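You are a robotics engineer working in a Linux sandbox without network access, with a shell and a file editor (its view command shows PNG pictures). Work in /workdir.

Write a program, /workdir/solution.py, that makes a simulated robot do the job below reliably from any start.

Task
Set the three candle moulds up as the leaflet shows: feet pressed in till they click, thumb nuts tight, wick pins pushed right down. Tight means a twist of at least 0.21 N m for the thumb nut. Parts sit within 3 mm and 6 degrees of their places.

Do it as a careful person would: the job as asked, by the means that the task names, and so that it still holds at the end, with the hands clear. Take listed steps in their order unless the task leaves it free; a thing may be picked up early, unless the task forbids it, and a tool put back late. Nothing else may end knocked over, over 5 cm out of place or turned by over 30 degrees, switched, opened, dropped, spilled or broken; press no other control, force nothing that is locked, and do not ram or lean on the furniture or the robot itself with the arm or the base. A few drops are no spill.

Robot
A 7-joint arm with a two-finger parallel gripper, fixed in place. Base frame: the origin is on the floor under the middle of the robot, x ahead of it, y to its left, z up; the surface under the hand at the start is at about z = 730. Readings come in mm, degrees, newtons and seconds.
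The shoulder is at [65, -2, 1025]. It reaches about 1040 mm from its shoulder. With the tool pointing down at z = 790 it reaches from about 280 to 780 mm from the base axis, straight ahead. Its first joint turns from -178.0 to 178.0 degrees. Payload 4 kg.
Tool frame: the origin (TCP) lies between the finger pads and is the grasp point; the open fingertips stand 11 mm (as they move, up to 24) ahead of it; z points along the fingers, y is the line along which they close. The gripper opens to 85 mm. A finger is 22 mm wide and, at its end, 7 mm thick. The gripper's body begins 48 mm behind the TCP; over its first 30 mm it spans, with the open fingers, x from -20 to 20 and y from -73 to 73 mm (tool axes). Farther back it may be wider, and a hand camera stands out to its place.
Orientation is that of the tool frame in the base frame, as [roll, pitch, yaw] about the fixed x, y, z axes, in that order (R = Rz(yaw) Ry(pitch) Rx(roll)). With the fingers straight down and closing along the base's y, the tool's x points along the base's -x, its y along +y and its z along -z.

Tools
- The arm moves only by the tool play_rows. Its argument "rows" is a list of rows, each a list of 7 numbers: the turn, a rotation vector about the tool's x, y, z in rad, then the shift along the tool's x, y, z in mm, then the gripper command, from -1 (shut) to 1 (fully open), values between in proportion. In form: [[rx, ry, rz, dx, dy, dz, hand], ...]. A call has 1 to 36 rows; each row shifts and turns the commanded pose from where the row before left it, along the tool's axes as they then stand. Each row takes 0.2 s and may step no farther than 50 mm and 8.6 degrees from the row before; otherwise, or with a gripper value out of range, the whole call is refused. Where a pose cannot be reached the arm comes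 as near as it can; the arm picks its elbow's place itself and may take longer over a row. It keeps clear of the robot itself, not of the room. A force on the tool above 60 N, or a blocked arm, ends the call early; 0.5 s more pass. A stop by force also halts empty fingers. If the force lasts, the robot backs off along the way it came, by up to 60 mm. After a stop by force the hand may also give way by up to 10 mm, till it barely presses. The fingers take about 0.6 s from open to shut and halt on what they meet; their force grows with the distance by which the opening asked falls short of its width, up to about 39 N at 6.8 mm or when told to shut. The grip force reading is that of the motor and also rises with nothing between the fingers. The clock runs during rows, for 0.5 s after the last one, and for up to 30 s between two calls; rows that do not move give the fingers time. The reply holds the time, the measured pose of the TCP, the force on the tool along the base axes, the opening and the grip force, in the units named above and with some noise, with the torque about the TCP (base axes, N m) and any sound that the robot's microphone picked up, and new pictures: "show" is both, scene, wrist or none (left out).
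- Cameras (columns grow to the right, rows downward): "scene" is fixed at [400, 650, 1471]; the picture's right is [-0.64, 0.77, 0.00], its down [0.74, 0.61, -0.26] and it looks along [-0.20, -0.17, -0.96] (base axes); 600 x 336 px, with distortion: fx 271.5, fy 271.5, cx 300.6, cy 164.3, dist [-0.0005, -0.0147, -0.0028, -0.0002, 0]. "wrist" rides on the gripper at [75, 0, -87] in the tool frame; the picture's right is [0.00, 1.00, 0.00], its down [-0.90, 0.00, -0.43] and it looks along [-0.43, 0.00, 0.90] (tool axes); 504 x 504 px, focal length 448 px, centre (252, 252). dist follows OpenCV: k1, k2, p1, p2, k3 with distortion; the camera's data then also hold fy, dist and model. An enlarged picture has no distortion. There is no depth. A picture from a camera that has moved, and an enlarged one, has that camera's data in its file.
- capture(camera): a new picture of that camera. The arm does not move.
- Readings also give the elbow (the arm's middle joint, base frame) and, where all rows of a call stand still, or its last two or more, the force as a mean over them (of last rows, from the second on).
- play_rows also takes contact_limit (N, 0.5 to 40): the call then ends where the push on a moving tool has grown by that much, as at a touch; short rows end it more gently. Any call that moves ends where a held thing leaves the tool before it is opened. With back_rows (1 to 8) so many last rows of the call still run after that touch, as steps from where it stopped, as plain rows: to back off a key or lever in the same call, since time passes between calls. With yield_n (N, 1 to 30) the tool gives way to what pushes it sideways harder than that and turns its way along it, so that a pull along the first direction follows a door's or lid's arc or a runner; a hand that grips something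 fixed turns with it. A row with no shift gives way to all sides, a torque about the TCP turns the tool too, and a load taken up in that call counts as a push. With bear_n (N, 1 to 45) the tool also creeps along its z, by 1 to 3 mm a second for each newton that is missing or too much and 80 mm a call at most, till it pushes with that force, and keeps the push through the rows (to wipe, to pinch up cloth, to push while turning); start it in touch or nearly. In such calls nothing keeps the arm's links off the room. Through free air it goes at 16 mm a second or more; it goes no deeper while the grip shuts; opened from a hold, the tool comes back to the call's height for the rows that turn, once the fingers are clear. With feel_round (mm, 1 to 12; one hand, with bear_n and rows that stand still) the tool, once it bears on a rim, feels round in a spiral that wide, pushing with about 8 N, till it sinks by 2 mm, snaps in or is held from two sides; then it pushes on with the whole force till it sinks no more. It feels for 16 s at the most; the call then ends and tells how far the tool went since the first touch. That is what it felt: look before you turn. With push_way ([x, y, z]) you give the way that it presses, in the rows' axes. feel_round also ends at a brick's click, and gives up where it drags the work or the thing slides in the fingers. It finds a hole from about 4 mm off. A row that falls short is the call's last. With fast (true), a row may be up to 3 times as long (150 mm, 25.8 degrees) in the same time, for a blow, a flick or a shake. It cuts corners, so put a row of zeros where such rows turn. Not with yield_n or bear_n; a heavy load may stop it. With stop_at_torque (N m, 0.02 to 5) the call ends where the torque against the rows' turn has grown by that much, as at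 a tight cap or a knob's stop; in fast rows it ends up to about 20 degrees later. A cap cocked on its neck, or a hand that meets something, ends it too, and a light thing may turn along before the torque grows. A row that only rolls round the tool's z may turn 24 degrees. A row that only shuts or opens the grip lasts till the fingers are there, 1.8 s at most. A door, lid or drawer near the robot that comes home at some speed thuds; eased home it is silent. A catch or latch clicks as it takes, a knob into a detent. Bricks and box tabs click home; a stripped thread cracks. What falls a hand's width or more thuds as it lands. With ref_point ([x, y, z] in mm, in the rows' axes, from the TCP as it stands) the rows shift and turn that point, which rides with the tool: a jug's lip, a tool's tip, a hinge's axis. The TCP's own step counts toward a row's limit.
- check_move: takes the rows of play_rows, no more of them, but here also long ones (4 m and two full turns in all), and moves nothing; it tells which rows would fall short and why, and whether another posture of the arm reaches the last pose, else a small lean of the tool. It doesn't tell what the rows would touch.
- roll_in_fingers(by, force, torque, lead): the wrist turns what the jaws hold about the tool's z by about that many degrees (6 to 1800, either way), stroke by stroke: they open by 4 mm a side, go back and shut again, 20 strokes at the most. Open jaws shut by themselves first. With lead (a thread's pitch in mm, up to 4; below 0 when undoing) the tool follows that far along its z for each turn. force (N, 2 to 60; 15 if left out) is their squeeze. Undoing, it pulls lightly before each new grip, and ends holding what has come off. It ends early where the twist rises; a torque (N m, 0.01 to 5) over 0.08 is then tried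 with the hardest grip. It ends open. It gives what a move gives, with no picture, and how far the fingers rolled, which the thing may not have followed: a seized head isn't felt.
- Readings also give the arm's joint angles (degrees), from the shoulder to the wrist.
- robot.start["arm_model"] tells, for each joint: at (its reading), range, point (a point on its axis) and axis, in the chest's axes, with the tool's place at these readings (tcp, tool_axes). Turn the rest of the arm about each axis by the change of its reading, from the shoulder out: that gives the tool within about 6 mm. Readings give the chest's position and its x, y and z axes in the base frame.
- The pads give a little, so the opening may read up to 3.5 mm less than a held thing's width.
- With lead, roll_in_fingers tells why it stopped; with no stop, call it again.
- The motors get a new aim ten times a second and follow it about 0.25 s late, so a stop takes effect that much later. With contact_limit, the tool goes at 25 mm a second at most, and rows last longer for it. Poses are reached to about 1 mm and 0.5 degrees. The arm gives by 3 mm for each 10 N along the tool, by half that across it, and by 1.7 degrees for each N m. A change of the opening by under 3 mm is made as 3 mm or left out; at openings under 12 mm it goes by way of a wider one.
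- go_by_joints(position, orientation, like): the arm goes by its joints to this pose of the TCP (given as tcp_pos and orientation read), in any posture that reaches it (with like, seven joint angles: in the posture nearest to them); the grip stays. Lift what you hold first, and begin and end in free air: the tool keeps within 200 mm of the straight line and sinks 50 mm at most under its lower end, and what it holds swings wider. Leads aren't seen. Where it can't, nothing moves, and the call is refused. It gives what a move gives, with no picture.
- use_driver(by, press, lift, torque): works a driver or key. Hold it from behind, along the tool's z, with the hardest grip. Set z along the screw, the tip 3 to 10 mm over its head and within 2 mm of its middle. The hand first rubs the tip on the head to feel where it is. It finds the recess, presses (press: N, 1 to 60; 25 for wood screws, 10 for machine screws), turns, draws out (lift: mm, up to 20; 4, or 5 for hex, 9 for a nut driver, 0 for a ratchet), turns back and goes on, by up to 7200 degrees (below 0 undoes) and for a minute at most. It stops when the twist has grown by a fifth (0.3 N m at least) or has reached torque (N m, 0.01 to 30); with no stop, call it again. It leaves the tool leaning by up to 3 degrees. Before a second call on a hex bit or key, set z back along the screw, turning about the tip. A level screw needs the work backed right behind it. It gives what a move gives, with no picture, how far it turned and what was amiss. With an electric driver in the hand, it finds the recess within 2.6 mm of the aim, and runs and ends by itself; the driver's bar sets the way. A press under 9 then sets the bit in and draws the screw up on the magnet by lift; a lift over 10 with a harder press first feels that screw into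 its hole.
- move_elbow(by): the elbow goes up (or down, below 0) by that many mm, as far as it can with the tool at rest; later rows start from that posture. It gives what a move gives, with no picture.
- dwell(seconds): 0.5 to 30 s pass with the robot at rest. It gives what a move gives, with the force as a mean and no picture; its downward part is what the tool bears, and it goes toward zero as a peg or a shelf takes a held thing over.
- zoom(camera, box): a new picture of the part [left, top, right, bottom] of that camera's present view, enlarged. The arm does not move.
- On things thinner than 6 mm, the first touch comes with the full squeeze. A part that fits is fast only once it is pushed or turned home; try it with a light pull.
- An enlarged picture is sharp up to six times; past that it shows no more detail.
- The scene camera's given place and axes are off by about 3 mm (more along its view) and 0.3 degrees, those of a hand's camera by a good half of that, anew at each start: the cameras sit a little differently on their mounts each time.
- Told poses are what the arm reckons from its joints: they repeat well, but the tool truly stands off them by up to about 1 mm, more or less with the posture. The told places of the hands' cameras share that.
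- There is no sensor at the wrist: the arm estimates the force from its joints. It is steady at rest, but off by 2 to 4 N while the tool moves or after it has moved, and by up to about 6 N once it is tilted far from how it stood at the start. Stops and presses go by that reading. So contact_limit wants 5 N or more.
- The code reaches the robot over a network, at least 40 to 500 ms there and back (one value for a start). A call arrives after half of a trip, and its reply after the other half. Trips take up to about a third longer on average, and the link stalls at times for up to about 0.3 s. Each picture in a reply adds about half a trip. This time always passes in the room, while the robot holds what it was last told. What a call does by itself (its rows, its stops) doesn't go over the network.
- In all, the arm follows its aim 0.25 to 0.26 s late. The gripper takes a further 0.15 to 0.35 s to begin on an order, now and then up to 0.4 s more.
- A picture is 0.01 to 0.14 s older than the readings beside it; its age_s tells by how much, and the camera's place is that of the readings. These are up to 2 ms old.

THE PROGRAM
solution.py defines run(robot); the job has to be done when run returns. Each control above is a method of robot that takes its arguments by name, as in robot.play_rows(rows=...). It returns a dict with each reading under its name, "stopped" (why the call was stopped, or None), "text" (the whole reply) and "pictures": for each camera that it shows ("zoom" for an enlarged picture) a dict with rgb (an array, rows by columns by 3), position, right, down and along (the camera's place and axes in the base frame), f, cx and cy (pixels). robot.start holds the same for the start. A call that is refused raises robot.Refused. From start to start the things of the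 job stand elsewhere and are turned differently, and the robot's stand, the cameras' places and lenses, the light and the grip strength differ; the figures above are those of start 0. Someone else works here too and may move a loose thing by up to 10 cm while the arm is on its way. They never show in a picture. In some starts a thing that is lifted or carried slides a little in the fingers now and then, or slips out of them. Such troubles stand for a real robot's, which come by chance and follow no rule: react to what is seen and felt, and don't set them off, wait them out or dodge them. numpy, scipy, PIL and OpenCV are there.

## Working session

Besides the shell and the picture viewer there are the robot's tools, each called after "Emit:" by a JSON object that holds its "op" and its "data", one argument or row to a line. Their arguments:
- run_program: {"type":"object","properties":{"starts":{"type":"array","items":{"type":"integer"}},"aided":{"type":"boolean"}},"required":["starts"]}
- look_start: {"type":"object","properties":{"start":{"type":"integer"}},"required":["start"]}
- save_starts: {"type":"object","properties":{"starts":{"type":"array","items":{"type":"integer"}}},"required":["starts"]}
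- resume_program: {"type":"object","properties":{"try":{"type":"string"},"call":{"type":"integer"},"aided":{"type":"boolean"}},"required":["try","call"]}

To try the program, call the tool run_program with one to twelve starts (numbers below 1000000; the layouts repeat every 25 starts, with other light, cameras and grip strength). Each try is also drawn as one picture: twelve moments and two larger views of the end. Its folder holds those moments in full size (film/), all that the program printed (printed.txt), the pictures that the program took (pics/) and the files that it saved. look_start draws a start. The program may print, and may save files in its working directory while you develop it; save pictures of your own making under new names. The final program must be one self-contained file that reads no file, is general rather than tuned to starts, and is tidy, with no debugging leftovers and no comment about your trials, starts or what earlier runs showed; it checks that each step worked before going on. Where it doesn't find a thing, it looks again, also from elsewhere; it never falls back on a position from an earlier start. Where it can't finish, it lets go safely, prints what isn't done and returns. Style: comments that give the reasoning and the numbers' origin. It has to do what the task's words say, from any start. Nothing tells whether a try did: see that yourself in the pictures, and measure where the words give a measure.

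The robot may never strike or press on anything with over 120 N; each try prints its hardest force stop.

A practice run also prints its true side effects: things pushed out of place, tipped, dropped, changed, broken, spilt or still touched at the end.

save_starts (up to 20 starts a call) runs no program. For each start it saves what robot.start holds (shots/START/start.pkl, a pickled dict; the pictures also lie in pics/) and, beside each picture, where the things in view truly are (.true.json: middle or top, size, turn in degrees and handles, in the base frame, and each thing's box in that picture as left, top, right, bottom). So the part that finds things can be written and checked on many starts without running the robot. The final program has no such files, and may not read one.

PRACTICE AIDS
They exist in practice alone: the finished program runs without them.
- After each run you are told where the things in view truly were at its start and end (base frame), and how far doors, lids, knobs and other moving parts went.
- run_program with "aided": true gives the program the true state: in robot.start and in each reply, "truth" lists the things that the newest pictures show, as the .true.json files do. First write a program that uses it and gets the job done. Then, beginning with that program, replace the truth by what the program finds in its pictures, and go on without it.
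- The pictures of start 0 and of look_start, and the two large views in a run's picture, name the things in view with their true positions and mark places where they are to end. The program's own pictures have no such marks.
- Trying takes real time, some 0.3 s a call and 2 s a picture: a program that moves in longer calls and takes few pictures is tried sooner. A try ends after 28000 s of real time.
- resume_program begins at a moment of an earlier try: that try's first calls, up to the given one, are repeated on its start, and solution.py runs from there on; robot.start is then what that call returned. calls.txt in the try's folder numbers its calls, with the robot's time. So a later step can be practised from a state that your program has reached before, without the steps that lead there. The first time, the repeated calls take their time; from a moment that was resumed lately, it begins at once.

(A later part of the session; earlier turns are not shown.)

```bash
cd /workdir; wc -l src/*; cat src/d_scene.py
```

```text
  246 src/a_shapes.py
  201 src/b_vision.py
  218 src/c_arm.py
  310 src/d_scene.py
  277 src/e_search.py
  550 src/f_job.py
 1802 total


# ------------------------------------------------------------------------------------------------
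# The parts, the free space, and plans that keep to it
# ------------------------------------------------------------------------------------------------

PLAY = 10.0     # the fingers open this much wider than a part: 5 mm a side, for errors of about 1
GATE = 60.0     # from this far back the camera sees a whole part, clear of the fingers
LIFT = 50.0     # draws a pin out of its holder, which is 40 mm high
ROOMY = 14.0    # the distance kept from things on the way
# What a plan costs at best (see Room.cost): the fingertips always come close to what a part goes on.
USUAL_COST = {"foot": 4, "tube": 3, "bridge": 10, "nut": 4, "pin": 20}
# The tilts at which a part rests. The hand turns it by 110 degrees at the most, so one that is
# upside down goes onto its side first; where there is no room for that, it is moved as it lies.
TILTS = {"foot": (0, 90, 180), "tube": (0, 90), "bridge": (0,), "nut": (0, 90, 180), "pin": (87,)}


class Grasp(NamedTuple):
    T: np.ndarray       # the tool's pose in the part's frame
    width: float
    pitch: float        # against the part's axis
    cost: float
    direct: bool        # whether the part can go into its place with it
    style: tuple        # the same for grasps that differ only by the part's symmetry


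class Part:
    """A part of the set: how it looks, how it may be held, and where it belongs and was last seen.

    tint is its colour against the board's grey (see View.tint); bare metal has none. holds lists
    pairs of a height on its axis that the pads cover, and how far past it the fingertips go. The
    deepest comes first and is much preferred, as a carried part may slide by some millimetres.
    The tool may pitch by up to lean against that axis while the part goes in. The part first
    touches its place, given in the plate's frame, at entry above its final height, and is let go
    at rest above it.
    """

    def __init__(self, name, shape, sides, width, tint, holds, lean, place, entry, rest=0.0):
        self.name, self.shape, self.sides, self.width = name, shape, sides, width
        self.kind = name.split()[-1]
        self.tint = tint and np.array(tint)
        self.holds, self.lean = holds, lean
        self.place, self.entry, self.rest = pose(place), entry, rest
        self.hold = holds[0][0] * UP
        self.box = np.c_[shape.low, shape.high][None]
        self.turns = [pose(axes=turn(2, angle)) for angle in np.arange(0, 360, 360 / min(sides, 16))]
        self.ends = [np.eye(4)]     # a tube and the bridge are the same upside down
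        if self.kind in ("tube", "bridge"):
            self.ends.append(turned(np.eye(4), turn(0, 180), shape.middle))
        self.T = None
        self.placed = self.done = False
        self.failed = []            # tool poses from which taking it has gone wrong

    def like(self, T, other):
        """The pose that looks the same as T and is turned least from the other one."""
        T = min((T @ end @ spin for end in self.ends for spin in self.turns),
                key=lambda A: turn_between(A, other))
        if self.sides == ROUND:
            T = pose(T[:3, 3], swing(other[:3, 2], T[:3, 2]) @ other[:3, :3])
        return T

    @cached_property
    def grasps(self):
        """All ways to bring the pads onto two opposite sides.

        Weak grasps are shallow, near a pad's edge, near the end of a side, or across corners. They
        are for parts that lie badly, and only serve to stand them up; but a pin can't stand, and
        needs little grip.
        """
        sides = [(0, self.width, 0)]
        if self.sides == 6:
            sides.append((30, self.width / np.cos(np.radians(30)), 0))
        if self.sides <= 4:
            sides += [(0, self.width, way * self.shape.high[0] * 0.6) for way in (-1, 1)]
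        grasps = []
        for (angle, width, along), pitch, (rank, (height, bite)), aside in itertools.product(
                sides, np.arange(-180, 180, 7.5), enumerate(self.holds), (0, -6, 6, -9, 9)):
            weak = (width != self.width) + (along != 0) + (bite < 4) + (aside / 6) ** 2
            shallow = rank * (0.5 if self.kind == "tube" else 4)    # a tube has length to spare
            direct = abs(pitch) <= self.lean and (not weak or self.kind == "pin")
            R = turn(2, angle) @ DOWN @ turn(1, pitch)
            T = pose([along, 0, height] + R @ [aside, 0, bite - fingertip(width)], R)
            grasps += [Grasp(spin @ T, width, pitch, shallow + 2 * weak, direct,
                             (angle, pitch, rank, aside, along)) for spin in self.turns]
        return grasps


def rested(part, R):
    """The part turned by R and touching the level z = 0, with the place to hold it over the origin."""
    return pose([*-(R @ part.hold)[:2], -(part.shape.cloud @ R[2]).min()], R)


def make_parts():
    """The parts in the leaflet's order."""
    red, blue, green = (0.9, -0.15), (-0.45, 0.45), (-0.55, -0.5)
    # Fingers that hold a foot deep can't follow it into its seat: it drops the last few mm.
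    feet = [Part(f"{name} foot", foot_shape(sides, r), sides, 2 * r, tint,
                 [(11, 7), (12, 6), (14, 5), (16, 4.5)], 16, (x, 0, PLATE_THICK), SEAT_HIGH, 5.0)
            for (name, (sides, r, x)), tint in zip(MOULDS.items(), (red, blue, green))]
    tubes = [Part(f"{name} tube", tube_shape(sides, r), sides, 2 * r - 6, None,
                  [(60, 10), (68, 10), (48, 10)], 16, (x, 0, PLATE_THICK + FLANGE_HIGH),
                  FOOT_HIGH - FLANGE_HIGH)
             for name, (sides, r, x) in MOULDS.items()]
    bridge = Part("bridge", BRIDGE, 2, 24, (0.12, -0.2), [(8, 5), (10, 3), (11, 2)], 8,
                  (0, 0, BRIDGE_Z), POST_TOP - BRIDGE_Z)
    top = BRIDGE_Z + BRIDGE_THICK
    # A nut slides down its post till the thread takes it.
    nuts = [Part("thumb nut", NUT, 12, 29, (0.1, -0.45), [(10, 6.5), (11, 5), (11, 2.5)], 8,
                 (x, 0, top), POST_TOP - top, 6.8) for x in (-POST_X, POST_X)]
    pins = [Part("wick pin", PIN, ROUND, 14.8, (0.2, -0.2), [(111, 7), (113, 6), (113, 3)], 45,
                 (x, 0, top - PIN_ROD), PIN_ROD, 4.0) for _, _, x in MOULDS.values()]
    return feet + tubes + [bridge] + nuts + pins


class Scene:
    """What is known to stand where."""

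    def __init__(self):
        self.parts = make_parts()
        self.board = self.holder = self.plate = None
        self.grey = self.table_tint = None  # the tints of board and table, in this camera and light
        self.assembly = PLATE               # the plate with the parts that are on it
        self.clutter = np.zeros((0, 3))     # points on things that don't belong to the set

    def of_kind(self, kind):
        return [part for part in self.parts if part.kind == kind]

    def move_plate(self, plate):
        for part in self.parts:
            if part.placed:
                part.T = plate @ inverse(self.plate) @ part.T
        self.plate = plate

    def mark(self, part, placed):
        part.placed = placed
        self.assembly = joined([(PLATE, np.eye(4))] + [(p.shape, inverse(self.plate) @ p.T)
                                                       for p in self.parts if p.placed])

    def accept(self, part, T):
        """Whether T is the part's place, or a little above it. If so, it now counts as placed."""
        place = part.like(self.plate @ part.place, T)
        *aside, above = apply(inverse(place) @ T, part.hold) - part.hold
        if (np.hypot(*aside) > 2.5 or angle_between(T[:3, 2], UP) > 7 or turn_between(place, T) > 12
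                or not -3 < above < (27 if part.kind == "pin" else part.rest + 2.5)):
            return False
        part.T = levelled(T, place[2, 3] + (max(above, 0) if part.rest else 0))
        self.mark(part, True)
        return True

    def places(self, part):
        """The poses in which a part may be let go."""
        return [shifted(self.plate @ part.place @ spin, part.rest * UP) for spin in part.turns]

    def haunts(self, part):
        """Poses in which to look for a part first: the last one known, and the holder's holes."""
        poses = [] if part.T is None else [part.T]
        if part.kind == "pin":
            others = [pin.T for pin in self.of_kind("pin") if pin is not part and pin.T is not None]
            holes = [self.holder @ pose([x, 0, 0]) for x in HOLDER_HOLES]
            poses += [hole for hole in holes if all(distance(hole, T) > 20 for T in others)]
        return poses

    def things(self, without=None):
        things = [(PLATE, self.plate), (HOLDER, self.holder)]
        things += [(part.shape, part.T) for part in self.parts if part is not without]
        return [(shape, T) for shape, T in things if T is not None]

    def faces(self, without=None):
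        return np.concatenate([apply(T, shape.faces) for shape, T in self.things(without)])

    def ground(self, points, border=0.0):
        """The height of the table, the board or the seats' rims under these points."""
        height = np.full(len(points), TABLE_Z)
        for T, half, high in ((self.board, BOARD_HALF, BOARD_THICK),
                              (self.plate, PLATE_HALF, PLATE_THICK + SEAT_HIGH)):
            if T is not None:
                over = (abs(apply(inverse(T), points)[:, :2]) < half + border).all(axis=1)
                height[over] = T[2, 3] + high
        return height


class Room:
    """The free space, as it is with one part taken out."""

    def __init__(self, scene, without=None):
        self.scene = scene
        points = np.concatenate([apply(T, shape.cloud) for shape, T in scene.things(without)]
                                + [scene.clutter])
        self.points = points[points[:, 2] > scene.ground(points, 1) + 1]

    def gaps(self, T, boxes):
        """How far these boxes at T are above the ground, and from other things (30 mm at most)."""
        corners = box_corners(boxes)
        edges = (corners[:, [0, 1, 2, 3, 0, 1, 4, 5]] + corners[:, [4, 5, 6, 7, 2, 3, 6, 7]]) / 2
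        outer = apply(T, np.concatenate([corners, edges], axis=1).reshape(-1, 3))
        low, high = boxes[..., 0], boxes[..., 1]
        points = apply(inverse(T), self.points)
        near = ((points > low.min(axis=0) - 30) & (points < high.max(axis=0) + 30)).all(axis=1)
        outside = np.maximum(abs(points[near, None] - (low + high) / 2) - (high - low) / 2, 0)
        return ((outer[:, 2] - self.scene.ground(outer, 3)).min(),
                np.sqrt((outside ** 2).sum(axis=2).min(initial=30 ** 2)))

    def cost(self, T, width, rise, limit=np.inf):
        """How awkward it is to grip or let go at T; infinite where it would be over the limit.

        The open hand comes or goes along its axis, and the shut hand straight up by rise.
        """
        back = [backed(T, by) for by in (0, 20, 40, GATE)]
        raised = [shifted(T, height * UP) for height in np.arange(rise, 5, -25)]
        cost, least = max(map(strain, back + raised)), np.inf
        for A, opening in [(T, width)] + [(A, width + PLAY) for A in back] + [
                (A, width) for A in raised]:
            if cost + 25 / least >= limit:
                return np.inf
            above, aside = self.gaps(A, hand_boxes(opening))
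            if above < 1.5 or aside < 2:
                return np.inf
            least = min(least, aside)
        return cost + 25 / least

    def best_spot(self, G, width, spots, rise):
        """Of these poses for a part held with the tool at G, the handiest, after its cost."""
        best = np.inf, None
        for least, spot in sorted(((strain(spot @ G), spot) for spot in spots), key=first):
            if least + 25 / 30 >= best[0]:
                break
            best = min(best, (self.cost(spot @ G, width, rise, best[0]), spot), key=first)
        return best

    def free_spots(self, part, tilt=0):
        """Poses for a part on the roomiest few spots of the board within easy reach.

        A part that isn't upright has to lie so that the leaning hand can turn it further. It may
        drop the last 3 mm, since the fingers that turn a nut over stand out past it.
        """
        board = self.scene.board
        corners = apply(self.scene.plate, grid(np.eye(4), PLATE_HALF, 19.9))
        things = cKDTree(np.r_[self.points, corners][:, :2])
        points = grid(shifted(board, BOARD_THICK * UP), BOARD_HALF - 50, 20)
        merit = (np.minimum(things.query(points[:, :2])[0], 90)
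                 - abs(np.linalg.norm((points - SHOULDER)[:, :2], axis=1) - 460) / 8)
        resting = rested(part, turn(0, tilt))
        onward = [grasp for grasp in part.grasps if abs(abs(grasp.pitch) - tilt + 45) < 8
                  and abs((resting @ grasp.T)[2, 1]) < 0.01 and apply(
                      resting @ grasp.T, box_corners(hand_boxes(grasp.width)))[..., 2].min() > 1.5]
        onward = sorted(onward, key=lambda grasp: grasp.cost)[:4]
        spots = []
        while len(spots) < 60 and merit.max() > -np.inf:
            point = points[merit.argmax()]
            merit[np.linalg.norm(points - point, axis=1) < 35] = -np.inf
            for yaw in range(0, 360, 15):
                T = pose(point, board[:3, :3] @ turn(2, yaw)) @ resting
                cloud = apply(T, part.shape.cloud[::3])
                if (things.query(cloud[:, :2])[0].min() > 20
                        and (abs(apply(inverse(board), cloud)[:, :2]) < BOARD_HALF - 10).all()
                        and (not tilt or any(self.cost(T @ grasp.T, grasp.width, LIFT, 10) < np.inf
                                             for grasp in onward))):
                    spots.append(T)
        return [shifted(T @ spin, 3 * UP) for T in spots for spin in part.turns] if tilt else spots

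    def plan(self, part, spots, rise, direct):
        """The best way to take a part to one of these poses.

        Returns the cost of taking it, that of setting it down, the part's pose and the grasp.
        """
        options = []
        for T, grasp in itertools.product([part.T @ end for end in part.ends], part.grasps):
            tool = T @ grasp.T
            if (grasp.direct or not direct) and (least := strain(tool)) < np.inf:
                again = sum(turn_between(tool, other) < 25 for other in part.failed)
                options.append((least, grasp.cost + 3 * again, T, grasp))
        best, settings = (np.inf, 0, None, None), {}
        for least, extra, T, grasp in sorted(options, key=lambda option: sum(option[:2])):
            setting = settings.get(grasp.style, 25 / 30)
            if least + extra + setting + 25 / 30 >= sum(best[:2]):
                continue
            taking = extra + self.cost(T @ grasp.T, grasp.width, LIFT,
                                       sum(best[:2]) - extra - setting)
            if taking < np.inf:
                if grasp.style not in settings:
                    settings[grasp.style] = self.best_spot(grasp.T, grasp.width, spots, rise)[0]
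                best = min(best, (taking, settings[grasp.style], T, grasp),
                           key=lambda option: sum(option[:2]))
        return best

    def route(self, start, roll, goal, opening, load=None):
        """The lowest way from start to goal that keeps clear: up, across and down.

        load is a held part's pose in the tool and its box. Each leg ends with a rest, since the
        arm follows a quarter of a second late and would cut the corner.
        """
        def gap(T):
            return min(*self.gaps(T, hand_boxes(opening)),
                       *(self.gaps(T @ load[0], load[1]) if load else [np.inf]))

        a, b = to_course(start, roll), to_course(goal)
        needs = min(gap(start) - 1, ROOMY), ROOMY, min(gap(goal) - 1, ROOMY)
        best = -np.inf, None
        for rise in range(0, 280, 15):
            top = max(a[2], b[2]) + rise
            corners = [a] + [within_stretch(np.r_[c[:2], top, c[3:]]) for c in (a, b)] + [b]
            legs = [steps_between(p, q) for p, q in itertools.pairwise(corners)]
            spare = min(gap(T) - need for leg, need in zip(legs, needs) for T in leg)
            if spare > best[0]:
                best = spare, [T for leg in legs for T in leg + leg[-1:]]
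            if spare >= 0:
                break
        if best[0] < -ROOMY / 2:
            raise Trouble("no free way")
        return best[1]
```

```bash
cd /workdir; cat src/f_job.py
```

```text
# ------------------------------------------------------------------------------------------------
# The job
# ------------------------------------------------------------------------------------------------

TIGHT = 0.35    # N m. The task asks for 0.21; the twist reads to about 0.1, and the pads slip at 0.5


class Job:
    def __init__(self, robot):
        self.arm, self.scene = Arm(robot), Scene()
        self.held = self.in_hand = None     # the part in the fingers, and its pose in the tool
        self.origin = None                  # where that part lay
        self.tight = False

    # Moving and looking -------------------------------------------------------------------------

    def check(self):
        """Raises Trouble if the last move was stopped, or has lost the part."""
        if self.held and self.arm.width < self.held.width - 6:
            raise Trouble(f"the {self.held.name} slipped out")
        if self.arm.stopped:
            raise Trouble(self.arm.stopped)

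    def travel(self, goal):
        arm = self.arm
        load = self.held and (self.in_hand, self.held.box)
        arm.follow(Room(self.scene, self.held).route(arm.tool, arm.roll, goal, arm.width, load))
        self.check()
        if distance(arm.tool, goal) > 10 or turn_between(arm.tool, goal) > 5:
            raise FellShort("the arm fell short")

    def look_down(self, point):
        self.travel(overview(point))
        return self.arm.look()

    def look_twice(self, point):
        """Two views from above, 170 mm apart, so that they tell heights as well."""
        aside = 85 * unit(np.cross(UP, point - SHOULDER))
        return [self.look_down(point + way * aside) for way in (-1, 1)]

    def behind_others(self, views, part):
        """The views, told what may hide this part in them."""
        for view in views:
            view.cover = np.r_[view.hand, self.scene.faces(part)]
        return views

    # Finding things -----------------------------------------------------------------------------

    def find_plate(self, leads):
        """Looks at these points in turn till the plate shows, then makes sure from right above."""
        scene = self.scene
        for point in leads:
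            for needed, half in ((0.38, 230), (0.6, 40)):
                views = [self.look_down(point)]
                merit, plate = find_flat(scene.assembly, views, grid(pose([*point[:2], BOARD_Z]),
                                                                    half, 6), range(0, 180, 4))
                if merit < needed:
                    break
                point = plate[:3, 3]
            else:
                return scene.move_plate(plate)
        raise Trouble("the base plate is not to be seen")

    def survey(self):
        """Views of the board and 130 mm round it, in which each spot shows at least twice."""
        path = [(x, -150) for x in (-300, -100, 110, 320)] + [(x, 140) for x in (320, 110, -100, -300)]
        return [self.look_down(apply(self.scene.plate, [x, y, 0])) for x, y in path]

    def take_stock(self):
        """Finds the plate, the board, every part and the other things, and calibrates the camera."""
        arm, scene = self.arm, self.scene
        arm.shift(max(CLEAR_Z - arm.tool[2, 3], 0) * UP)
        ahead = heading(arm.tool[:3, 3] - SHOULDER)
        self.find_plate([SHOULDER + turn(2, angle) @ [570, 0, 0] for angle in
                         sorted(range(-90, 120, 26), key=lambda angle: abs(angle - ahead))])
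        views = self.survey()
        middle, close = scene.plate[:3, 3], []
        for twist in (135, 45, -45, -135):      # the fingertips pass 25 mm over the posts
            self.travel(pose(middle + (POST_TOP + 36) * UP,
                             turn(2, heading(middle - SHOULDER) + twist) @ DOWN))
            close.append(arm.look())
        # End for end, only the plate's outer seats differ. All these views together settle that.
        fits = []
        for yaw in (0, 180):
            mount, plate = calibrate(views, close, scene.plate @ pose(axes=turn(2, yaw)))
            fits.append((agreement(PLATE, plate, views + close)[0], mount, plate))
        share, arm.mount, plate = max(fits, key=first)
        if share < 0.7:     # it is nearly 0.9 when all is well
            raise Trouble("the views of the base plate don't agree")
        scene.plate = levelled(plate, BOARD_Z)
        for view in views:
            view.camera = view.told @ arm.mount

        yaw = heading(plate[:3, 0])
        merit, board = find_flat(BOARD, views, grid(levelled(plate, TABLE_Z), 110, 5),
                                 yaw + np.arange(-12, 12.1, 1))
        if merit < 0.4:
            raise Trouble("the board is not to be seen")
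        if board[:3, 1] @ (middle - SHOULDER) < 0:      # the holder is on the far side
            board = board @ pose(axes=turn(2, 180))
        scene.board, scene.holder = board, board @ pose(HOLDER_PLACE)
        points = grid(board, BOARD_HALF + 30, 10)
        scene.grey = usual_tint(views, points[scene.ground(points, -8) > TABLE_Z])
        scene.table_tint = usual_tint(views, points[scene.ground(points, 8) == TABLE_Z])
        self.find_parts(scene.parts, views)
        scene.clutter = find_clutter(views, scene)

    def find_parts(self, parts, views):
        """Finds these parts in a survey. The plain ones come first, and then can't mislead."""
        scene, unsure = self.scene, []
        spots = grid(scene.board @ pose([0, 40, 0]), BOARD_HALF + [160, 95], 4)
        for part in sorted(parts, key=lambda part: (part.tint is None, -part.sides)):
            fits = find_part(part, self.behind_others(views, part), scene, spots, scene.haunts(part))
            if fits and fits[0][0] >= SURE:
                part.T = fits[0][1]
            else:
                unsure.append((part, [apply(T, part.hold) for _, T in fits]))
        for part, leads in unsure:
            others = cKDTree(scene.faces().mean(axis=1))
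            leads = [point for i, point in enumerate(leads) if others.query(point)[0] > 22
                     and all(np.linalg.norm(point - earlier) > 50 for earlier in leads[:i])]
            self.find_near(part, leads[:4], 50)

    def find_near(self, part, points, half):
        """Takes a closer look round each of these points, till the part is found for sure."""
        best = LIKELY, None
        for point in points:
            views = self.behind_others(self.look_twice(point), part)
            best = max([best] + find_part(part, views, self.scene, grid(pose(point), half, 4),
                                          self.scene.haunts(part)), key=first)
            if best[0] >= SURE:
                break
        part.T = best[1]

    def find_again(self, part, point):
        """A part has been moved, has slipped, or wasn't where it seemed to be."""
        if point is not None:
            self.find_near(part, [point], 140)
        if part.T is None:
            self.find_parts([part], self.survey())
        if part.T is None:
            raise Trouble(f"the {part.name} is not to be seen")

    def measure_plate(self, views):
        """The plate is loose and creeps when it is touched, so it is measured before each use."""
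        scene = self.scene
        share, plate = refit(scene.assembly, scene.plate, views,
                             lambda: [climb(scene.assembly, scene.plate, views, (0, 0, 0), [2])],
                             0.6, (3, 3, 0.5, 0.01, 0.01, 2))
        if share < 0.45:
            raise PlateMoved("the base plate has moved")
        # A slight error in the camera's height is kept in the pose, as it holds for the parts too.
        scene.move_plate(levelled(plate, np.clip(plate[2, 3], BOARD_Z - 1.5, BOARD_Z + 1.5)))

    def measure_held(self, views):
        """A part turns to the pads as they shut, and may slide between them on the way."""
        arm, part = self.arm, self.held
        expected = arm.tool @ self.in_hand
        along, closing = expected[:3, 2], arm.tool[:3, 1]
        aside = unit(np.cross(closing, along))
        axes = np.c_[aside, np.cross(along, aside), along]
        # One camera hardly tells how far off a thin pin is; but a pin only slides along itself.
        thin = part.kind == "pin"
        doubt = (0.5 if thin else 3, 0.5, 3, 1, 5, 0.01 if part.sides == ROUND else 3)

        def others():
            slides = itertools.product([0] if thin else [0, -4, 4], [0], range(-12, 7, 3))
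            return ([shifted(expected, axes @ slide) for slide in slides]
                    + ([] if thin else [climb(part.shape, expected, views, part.hold)]))

        share, T = refit(part.shape, expected, views, others, 0.8, doubt, axes=axes, about=part.hold)
        if share < 0.4:
            raise Trouble(f"the {part.name} doesn't show in the fingers")
        self.in_hand = inverse(arm.tool) @ part.like(T, arm.tool @ self.in_hand)
        for view in views:
            view.cover = np.r_[view.hand, apply(T, part.shape.faces)]

    # Taking and setting down --------------------------------------------------------------------

    def choose(self, part):
        """A grasp for the part, and the poses to set it down in first, if that is better or needed."""
        room = Room(self.scene, part)
        rise = part.entry - part.rest + 20
        taking, setting, T, grasp = room.plan(part, self.scene.places(part), rise, True)
        cost, spots = taking + setting, None
        if cost > USUAL_COST[part.kind] + 5:
            for tilt in TILTS[part.kind]:
                free = room.free_spots(part, tilt)
                staged = room.plan(part, free, 20, False)
                if staged[0] + USUAL_COST[part.kind] + 4 < cost and staged[1] < np.inf:
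                    cost, T, grasp, spots = 0, *staged[2:], free
                if cost < np.inf:
                    break
        if cost == np.inf:
            raise Trouble(f"there is no room to take the {part.name}")
        part.T = T
        return grasp, spots

    def take(self, part):
        """Picks a part up. Returns the poses to stand it in, or None if it can go to its place."""
        arm, scene = self.arm, self.scene
        needed = 0.5
        for _ in range(5):
            grasp, spots = self.choose(part)
            part.failed.append(part.T @ grasp.T)
            arm.grip(grasp.width + PLAY)
            self.travel(backed(part.T @ grasp.T, GATE))
            merit, T = measure(part, part.T, self.behind_others([arm.look()], part), scene)
            if merit < needed:
                before = apply(part.T, part.hold)
                self.find_again(part, before)
                if np.linalg.norm(apply(part.T, part.hold) - before) < 3:
                    needed = 0.3    # it is there, but shows badly from so near
                part.failed.pop()
                continue
            part.T = part.like(T, part.T)
            goal = part.T @ grasp.T
            if (distance(backed(goal, GATE), arm.tool) < 15
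                    and Room(scene, part).cost(goal, grasp.width, LIFT) < np.inf):
                break
            part.failed.pop()
        else:
            raise Trouble(f"the {part.name} can't be made out")
        for by in (35, 22):
            arm.line(backed(goal, by))
        if not arm.line(goal, contact_limit=10):
            arm.shift((goal[:3, 3] - arm.tool[:3, 3]) * 0.7)
        elif distance(arm.tool, goal) < 3:      # the fingertips have met the board a little early
            arm.shift(2.5 * UP)
        self.check()
        arm.grip(0)
        if not -4.5 < arm.width - grasp.width < 3 and not -4.5 < arm.width - part.width < 3:
            raise Trouble(f"the fingers didn't get the {part.name}")
        self.held, self.in_hand, self.origin = part, inverse(grasp.T), part.T
        arm.sounds.clear()
        arm.shift(LIFT * UP, step=10)
        self.check()
        part.failed.pop()
        return spots

    def hover(self, spots, rise):
        """Carries the held part to this height over the handiest of these poses, and returns that."""
        G = inverse(self.in_hand)
        room = Room(self.scene, self.held)
        spot = room.best_spot(G, max(self.arm.width, self.held.width), spots, rise - 12)[1]
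        if spot is None:
            raise Trouble(f"there is no room to set the {self.held.name} down")
        self.travel(from_course(within_stretch(to_course(shifted(spot, rise * UP) @ G), LONGEST - 4)))
        return spot

    def let_go(self):
        arm, part = self.arm, self.held
        part.T, self.held = arm.tool @ self.in_hand, None
        arm.grip(max(arm.width, part.width) + PLAY)
        arm.retreat(GATE)

    def set_down(self, spots):
        """Sets the held part down in the handiest of these poses."""
        arm = self.arm
        spot = self.hover(spots, LIFT)
        self.measure_held([arm.look()])
        arm.line(shifted(spot, LIFT * UP) @ inverse(self.in_hand))
        arm.line(shifted(spot, 5 * UP) @ inverse(self.in_hand), contact_limit=12)
        self.check()
        arm.shift(-9 * UP, step=2, contact_limit=5)
        self.let_go()

    def put_aside(self):
        """Sets the held part on a free spot or back where it lay, if there is room for that."""
        part = self.held
        with suppress(Trouble):
            self.set_down(Room(self.scene, part).free_spots(part, TILTS[part.kind][0]) + [self.origin])

    # Fitting parts ------------------------------------------------------------------------------

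    def sight(self):
        """Measures the held part and its place in one picture, so that the camera's errors cancel.

        Returns the frame in which the place is given. A pin's hole is small, and is in the bridge,
        which has play on the posts; so it is measured itself, in an enlarged picture as well.
        """
        arm, scene = self.arm, self.scene
        views = [arm.look()]
        if self.held.kind == "pin":
            views.append(arm.look(apply(arm.tool @ self.in_hand, -4 * UP)))
        self.measure_held(views)
        self.measure_plate(views[:1])
        if self.held.kind != "pin":
            return scene.plate
        bridge, = scene.of_kind("bridge")
        bridge.T = fit(BRIDGE, bridge.T, views, (1, 1, 0.3, 0.01, 0.01, 1))
        return bridge.like(bridge.T, scene.plate) @ inverse(bridge.place)

    def put_in(self, part):
        """Lowers the held part into its place, as far as it goes with a light push, and lets go."""
        arm, scene = self.arm, self.scene
        spot = self.hover(scene.places(part), part.entry - part.rest + 32)
        place = inverse(scene.plate) @ shifted(spot, -part.rest * UP)
        # A pin that is held may jam at its foot's hole; let go there, it finds its own way in.
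        enough = 25 if part.kind == "pin" else part.rest + 2
        for _ in range(4):
            for heights in ((24, 18, 13), (10, 7, 4.5, 2)):
                goal = self.sight() @ place @ inverse(self.in_hand)
                arm.glide(shifted(goal, part.entry * UP), heights)
                self.check()
            # The arm gives by 3 mm for each 10 N, so the moves aim well below the place.
            aim = self.lowest(goal) if part.kind == "foot" else -10
            for limit in (6, 14):
                arm.shift((goal[2, 3] + aim - arm.tool[2, 3]) * UP, step=2, contact_limit=limit)
                height = arm.tool[2, 3] - goal[2, 3]
                if not enough < height < part.entry - 1:
                    break
            if height <= enough and arm.width > part.width - 6:
                return self.let_go()
            arm.shift((part.entry + 30 - height) * UP, step=10)
            self.check()
        raise Trouble(f"the {part.name} doesn't go in")

    def lowest(self, goal):
        """How far above goal the hand has to stop, to keep 3 mm from a seat's rim and the posts."""
        room, boxes = Room(self.scene, self.held), hand_boxes(self.arm.width)
        return next((height for height in np.arange(0, self.held.rest, 0.5)
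                     if min(room.gaps(shifted(goal, height * UP), boxes)) >= 3), self.held.rest)

    def inspect(self, part):
        """Measures a part on the plate from where the hand is. Returns its height over its place."""
        scene = self.scene
        scene.mark(part, False)
        view = self.arm.look()
        view.cover = np.r_[view.hand, apply(part.T, part.shape.faces)]
        self.measure_plate([view])
        place = scene.plate @ part.place
        # It may have stayed where it was let go, or have dropped from there.
        guesses = [pose([*place[:2, 3], z], part.T[:3, :3])
                   for z in np.arange(max(part.T[2, 3], place[2, 3]), place[2, 3] - 1.5, -2.5)]
        share, T = refit(part.shape, guesses[0], self.behind_others([view], part), lambda: guesses[1:],
                         1, (1, 1, 3, 2, 2, 0.01 if part.sides == ROUND else 8))
        if share < 0.45 or not scene.accept(part, T):
            raise Trouble(f"the {part.name} doesn't sit in its place")
        return T[2, 3] - place[2, 3]

    def press(self, part, opening, forces):
        """Presses on a part's top with the fingertips, harder each time, till it clicks.

        Returns how far above its place the part was felt to stand.
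        """
        arm, scene = self.arm, self.scene
        above = part.T[2, 3] - (scene.plate @ part.place)[2, 3]
        arm.grip(opening)
        G = pose((part.shape.high[2] + fingertip(opening)) * UP, DOWN)
        spots = [shifted(part.T @ spin, -above * UP) for spin in part.turns]
        spot = Room(scene, part).best_spot(G, max(opening - PLAY, 0), spots, above + 10)[1]
        if spot is None:
            raise Trouble(f"there is no room to press the {part.name}")
        goal = spot @ G
        self.travel(shifted(goal, (above + 22) * UP))
        arm.glide(goal, above + np.array([14, 9, 5]))
        for force in forces:
            arm.shift((goal[2, 3] - 5 - force - arm.tool[2, 3]) * UP, step=2, contact_limit=force)
            if "snap" in arm.sounds:
                break
        height = arm.tool[2, 3] - goal[2, 3]
        part.T = shifted(part.T, (max(height, 0) - above) * UP)
        arm.retreat(50)
        arm.grip(part.width + PLAY)
        return height

    def install(self, part):
        """One try at getting a part from where it lies into its place."""
        for _ in range(6):
            spots = self.take(part)
            if spots is None:
                break
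            self.set_down(spots)
        else:
            raise Trouble(f"the {part.name} doesn't stand up")
        self.put_in(part)
        self.inspect(part)

    def seat(self, part):
        """Presses a foot in till it clicks, or a pin right down, or runs a nut down its thread."""
        arm, scene = self.arm, self.scene
        if part.kind == "foot":
            # It clicks at about 20 N. The fingertips stand on its top ring, 12 mm from its axis.
            for _ in range(3):
                if "snap" in arm.sounds:
                    return
                self.press(part, 24, (15, 25, 33))
                self.inspect(part)
            raise Trouble(f"the {part.name} doesn't click")
        if part.kind == "pin":
            # The pads give by about 1 mm. A pin that isn't felt at all is not in its hole.
            if not any(-2.5 < self.press(part, 0, (force,)) < 1 for force in (12, 25)):
                scene.mark(part, False)
                raise Trouble("the wick pin doesn't go right down")
            scene.mark(part, True)
        if part.kind == "nut":
            self.run_down(part)

    # The thumb nuts -----------------------------------------------------------------------------

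    def over_nut(self, nut):
        """Brings the open hand upright over a nut on its post. Returns the gap under the nut."""
        arm = self.arm
        twist = heading(nut.T[:3, 3] - SHOULDER)
        goal = pose(nut.T[:3, 3] + (6.5 + fingertip(nut.width) + 20) * UP, turn(2, twist) @ DOWN)
        arm.grip(nut.width + PLAY + 6)
        if np.linalg.norm((goal - arm.tool)[:2, 3]) < 5:
            arm.shift(goal[:3, 3] - arm.tool[:3, 3])
        self.travel(goal)
        return self.inspect(nut)

    def turn_nut(self, nut, **options):
        """Turns the nut under the hand. The fingertips stay 6.5 mm above its underside."""
        arm = self.arm
        middle = apply(self.scene.plate @ nut.place, [0, 0, 0])
        middle[2] = nut.T[2, 3] + 6.5 + fingertip(nut.width)
        arm.glide(pose(middle, turn(2, heading(arm.tool[:3, 0])) @ DOWN), (14, 9, 4, 0))
        self.check()
        before = arm.tool[2, 3]
        why = arm.roll_fingers(**options)
        nut.T = shifted(nut.T, (arm.tool[2, 3] - before) * UP)
        return "twist" in why

    def run_down(self, nut):
        """Runs a nut down to 0.8 mm over the bridge, which is twice what the gap is measured to."""
        for _ in range(8):
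            gap = self.over_nut(nut)
            if gap < 1.15:
                return
            self.turn_nut(nut, by=min((gap - 0.8) / THREAD_LEAD * 360, 750), torque=0.08)
        raise Trouble("the thumb nut doesn't run down its thread")

    def tighten(self):
        """Tightens both nuts evenly.

        The bridge is a lever on the outer tubes: a nut that is run down alone lifts the far end
        eight times as much, and loads one tube's edge. So each nut is first run down to a light
        touch, the first is eased off again to let the bridge lie flat, and only then are they
        tightened by turns, in small steps. The last round checks that neither has come loose.
        """
        one, other = self.scene.of_kind("nut")[::-1]

        def turned_to(nut, torque):
            for _ in range(3):
                self.over_nut(nut)
                if self.turn_nut(nut, by=450, torque=torque):
                    return
            raise Trouble("a thumb nut doesn't get tight")

        turned_to(one, 0.05)
        self.over_nut(one)
        self.turn_nut(one, by=-70)
        for nut, torque in zip(itertools.cycle((other, one)), (0.05, 0.12, 0.2) + 4 * (TIGHT,)):
            turned_to(nut, torque)
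        self.over_nut(other)

    # The whole ----------------------------------------------------------------------------------

    def recover(self, part, trouble):
        """Gets the hand free and empty after a mishap, and finds out where things are now."""
        arm, scene = self.arm, self.scene
        where = None if part.T is None else apply(part.T, part.hold)
        if self.held:
            arm.grip(0)
            if arm.width < part.width - 6:
                self.held, where = None, arm.tool[:3, 3]
        if not self.held:
            arm.grip(max(arm.width, part.width + PLAY))
            if arm.tool[2, 3] < 950:
                arm.retreat(40)
        if isinstance(trouble, FellShort):
            arm.shift(max(CLEAR_Z - arm.tool[2, 3], 0) * UP)
            if arm.tool[2, 3] > 980:    # on that way the tool may sink by 50 mm
                arm.untangle()
        if isinstance(trouble, PlateMoved):
            self.find_plate([scene.plate[:3, 3]] * 2)
        if self.held and part.kind != "pin":    # a fresh grip may help; a pin is best just kept
            self.put_aside()
        elif not self.held and not part.placed:
            self.find_again(part, where)
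            scene.accept(part, part.T)

    def attend_to(self, part, step):
        """Does a step, and tries again after mishaps. Returns whether it got done."""
        for _ in range(4):
            try:
                step()
                return True
            except (Trouble, self.arm.robot.Refused) as trouble:
                print(f"Trouble: {trouble}.")
                with suppress(Trouble, self.arm.robot.Refused):
                    self.recover(part, trouble)
        return False

    def finish(self, part):
        if self.held:
            self.put_in(part)
            self.inspect(part)
        elif not part.placed:
            if part.T is None:
                self.find_again(part, None)
            self.install(part)
        self.seat(part)

    def work(self):
        """Goes through the leaflet's steps, each only once the one before is complete."""
        scene = self.scene
        try:
            self.take_stock()
        except Trouble as trouble:
            print(f"Trouble: {trouble}.")
            self.take_stock()
        for kind in ("foot", "tube", "bridge", "nut", "pin"):
            parts = scene.of_kind(kind)
            for part in 2 * parts:      # one that can't be got at may be free once the others are gone
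                if not part.done and self.held in (None, part):
                    part.done = self.attend_to(part, partial(self.finish, part))
            if not all(part.done for part in parts):
                return
            if kind == "nut":
                self.tight = self.attend_to(parts[0], self.tighten)
                if not self.tight:
                    return

    def withdraw(self):
        """Sets down what the hand still holds, and raises it well above everything."""
        arm = self.arm
        if self.held:
            self.put_aside()
        if self.held:
            arm.shift((TABLE_Z - arm.tool[2, 3]) * UP, step=5, contact_limit=5)
            self.let_go()
        arm.follow(steps_between(to_course(arm.tool, arm.roll), within_stretch(to_course(
            shifted(arm.tool, max(CLEAR_Z - arm.tool[2, 3], 0) * UP), arm.roll))))


def run(robot):
    job = Job(robot)
    try:
        job.work()
    except (Trouble, robot.Refused) as trouble:
        print(f"Trouble: {trouble}.")
    with suppress(robot.Refused):
        job.withdraw()
    left = [f"fit the {part.name}" for part in job.scene.parts if not part.done]
    left += [] if job.tight else ["tighten the thumb nuts"]
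    print(f"Not done: {', '.join(left)}." if left else "The moulds are set up.")
```

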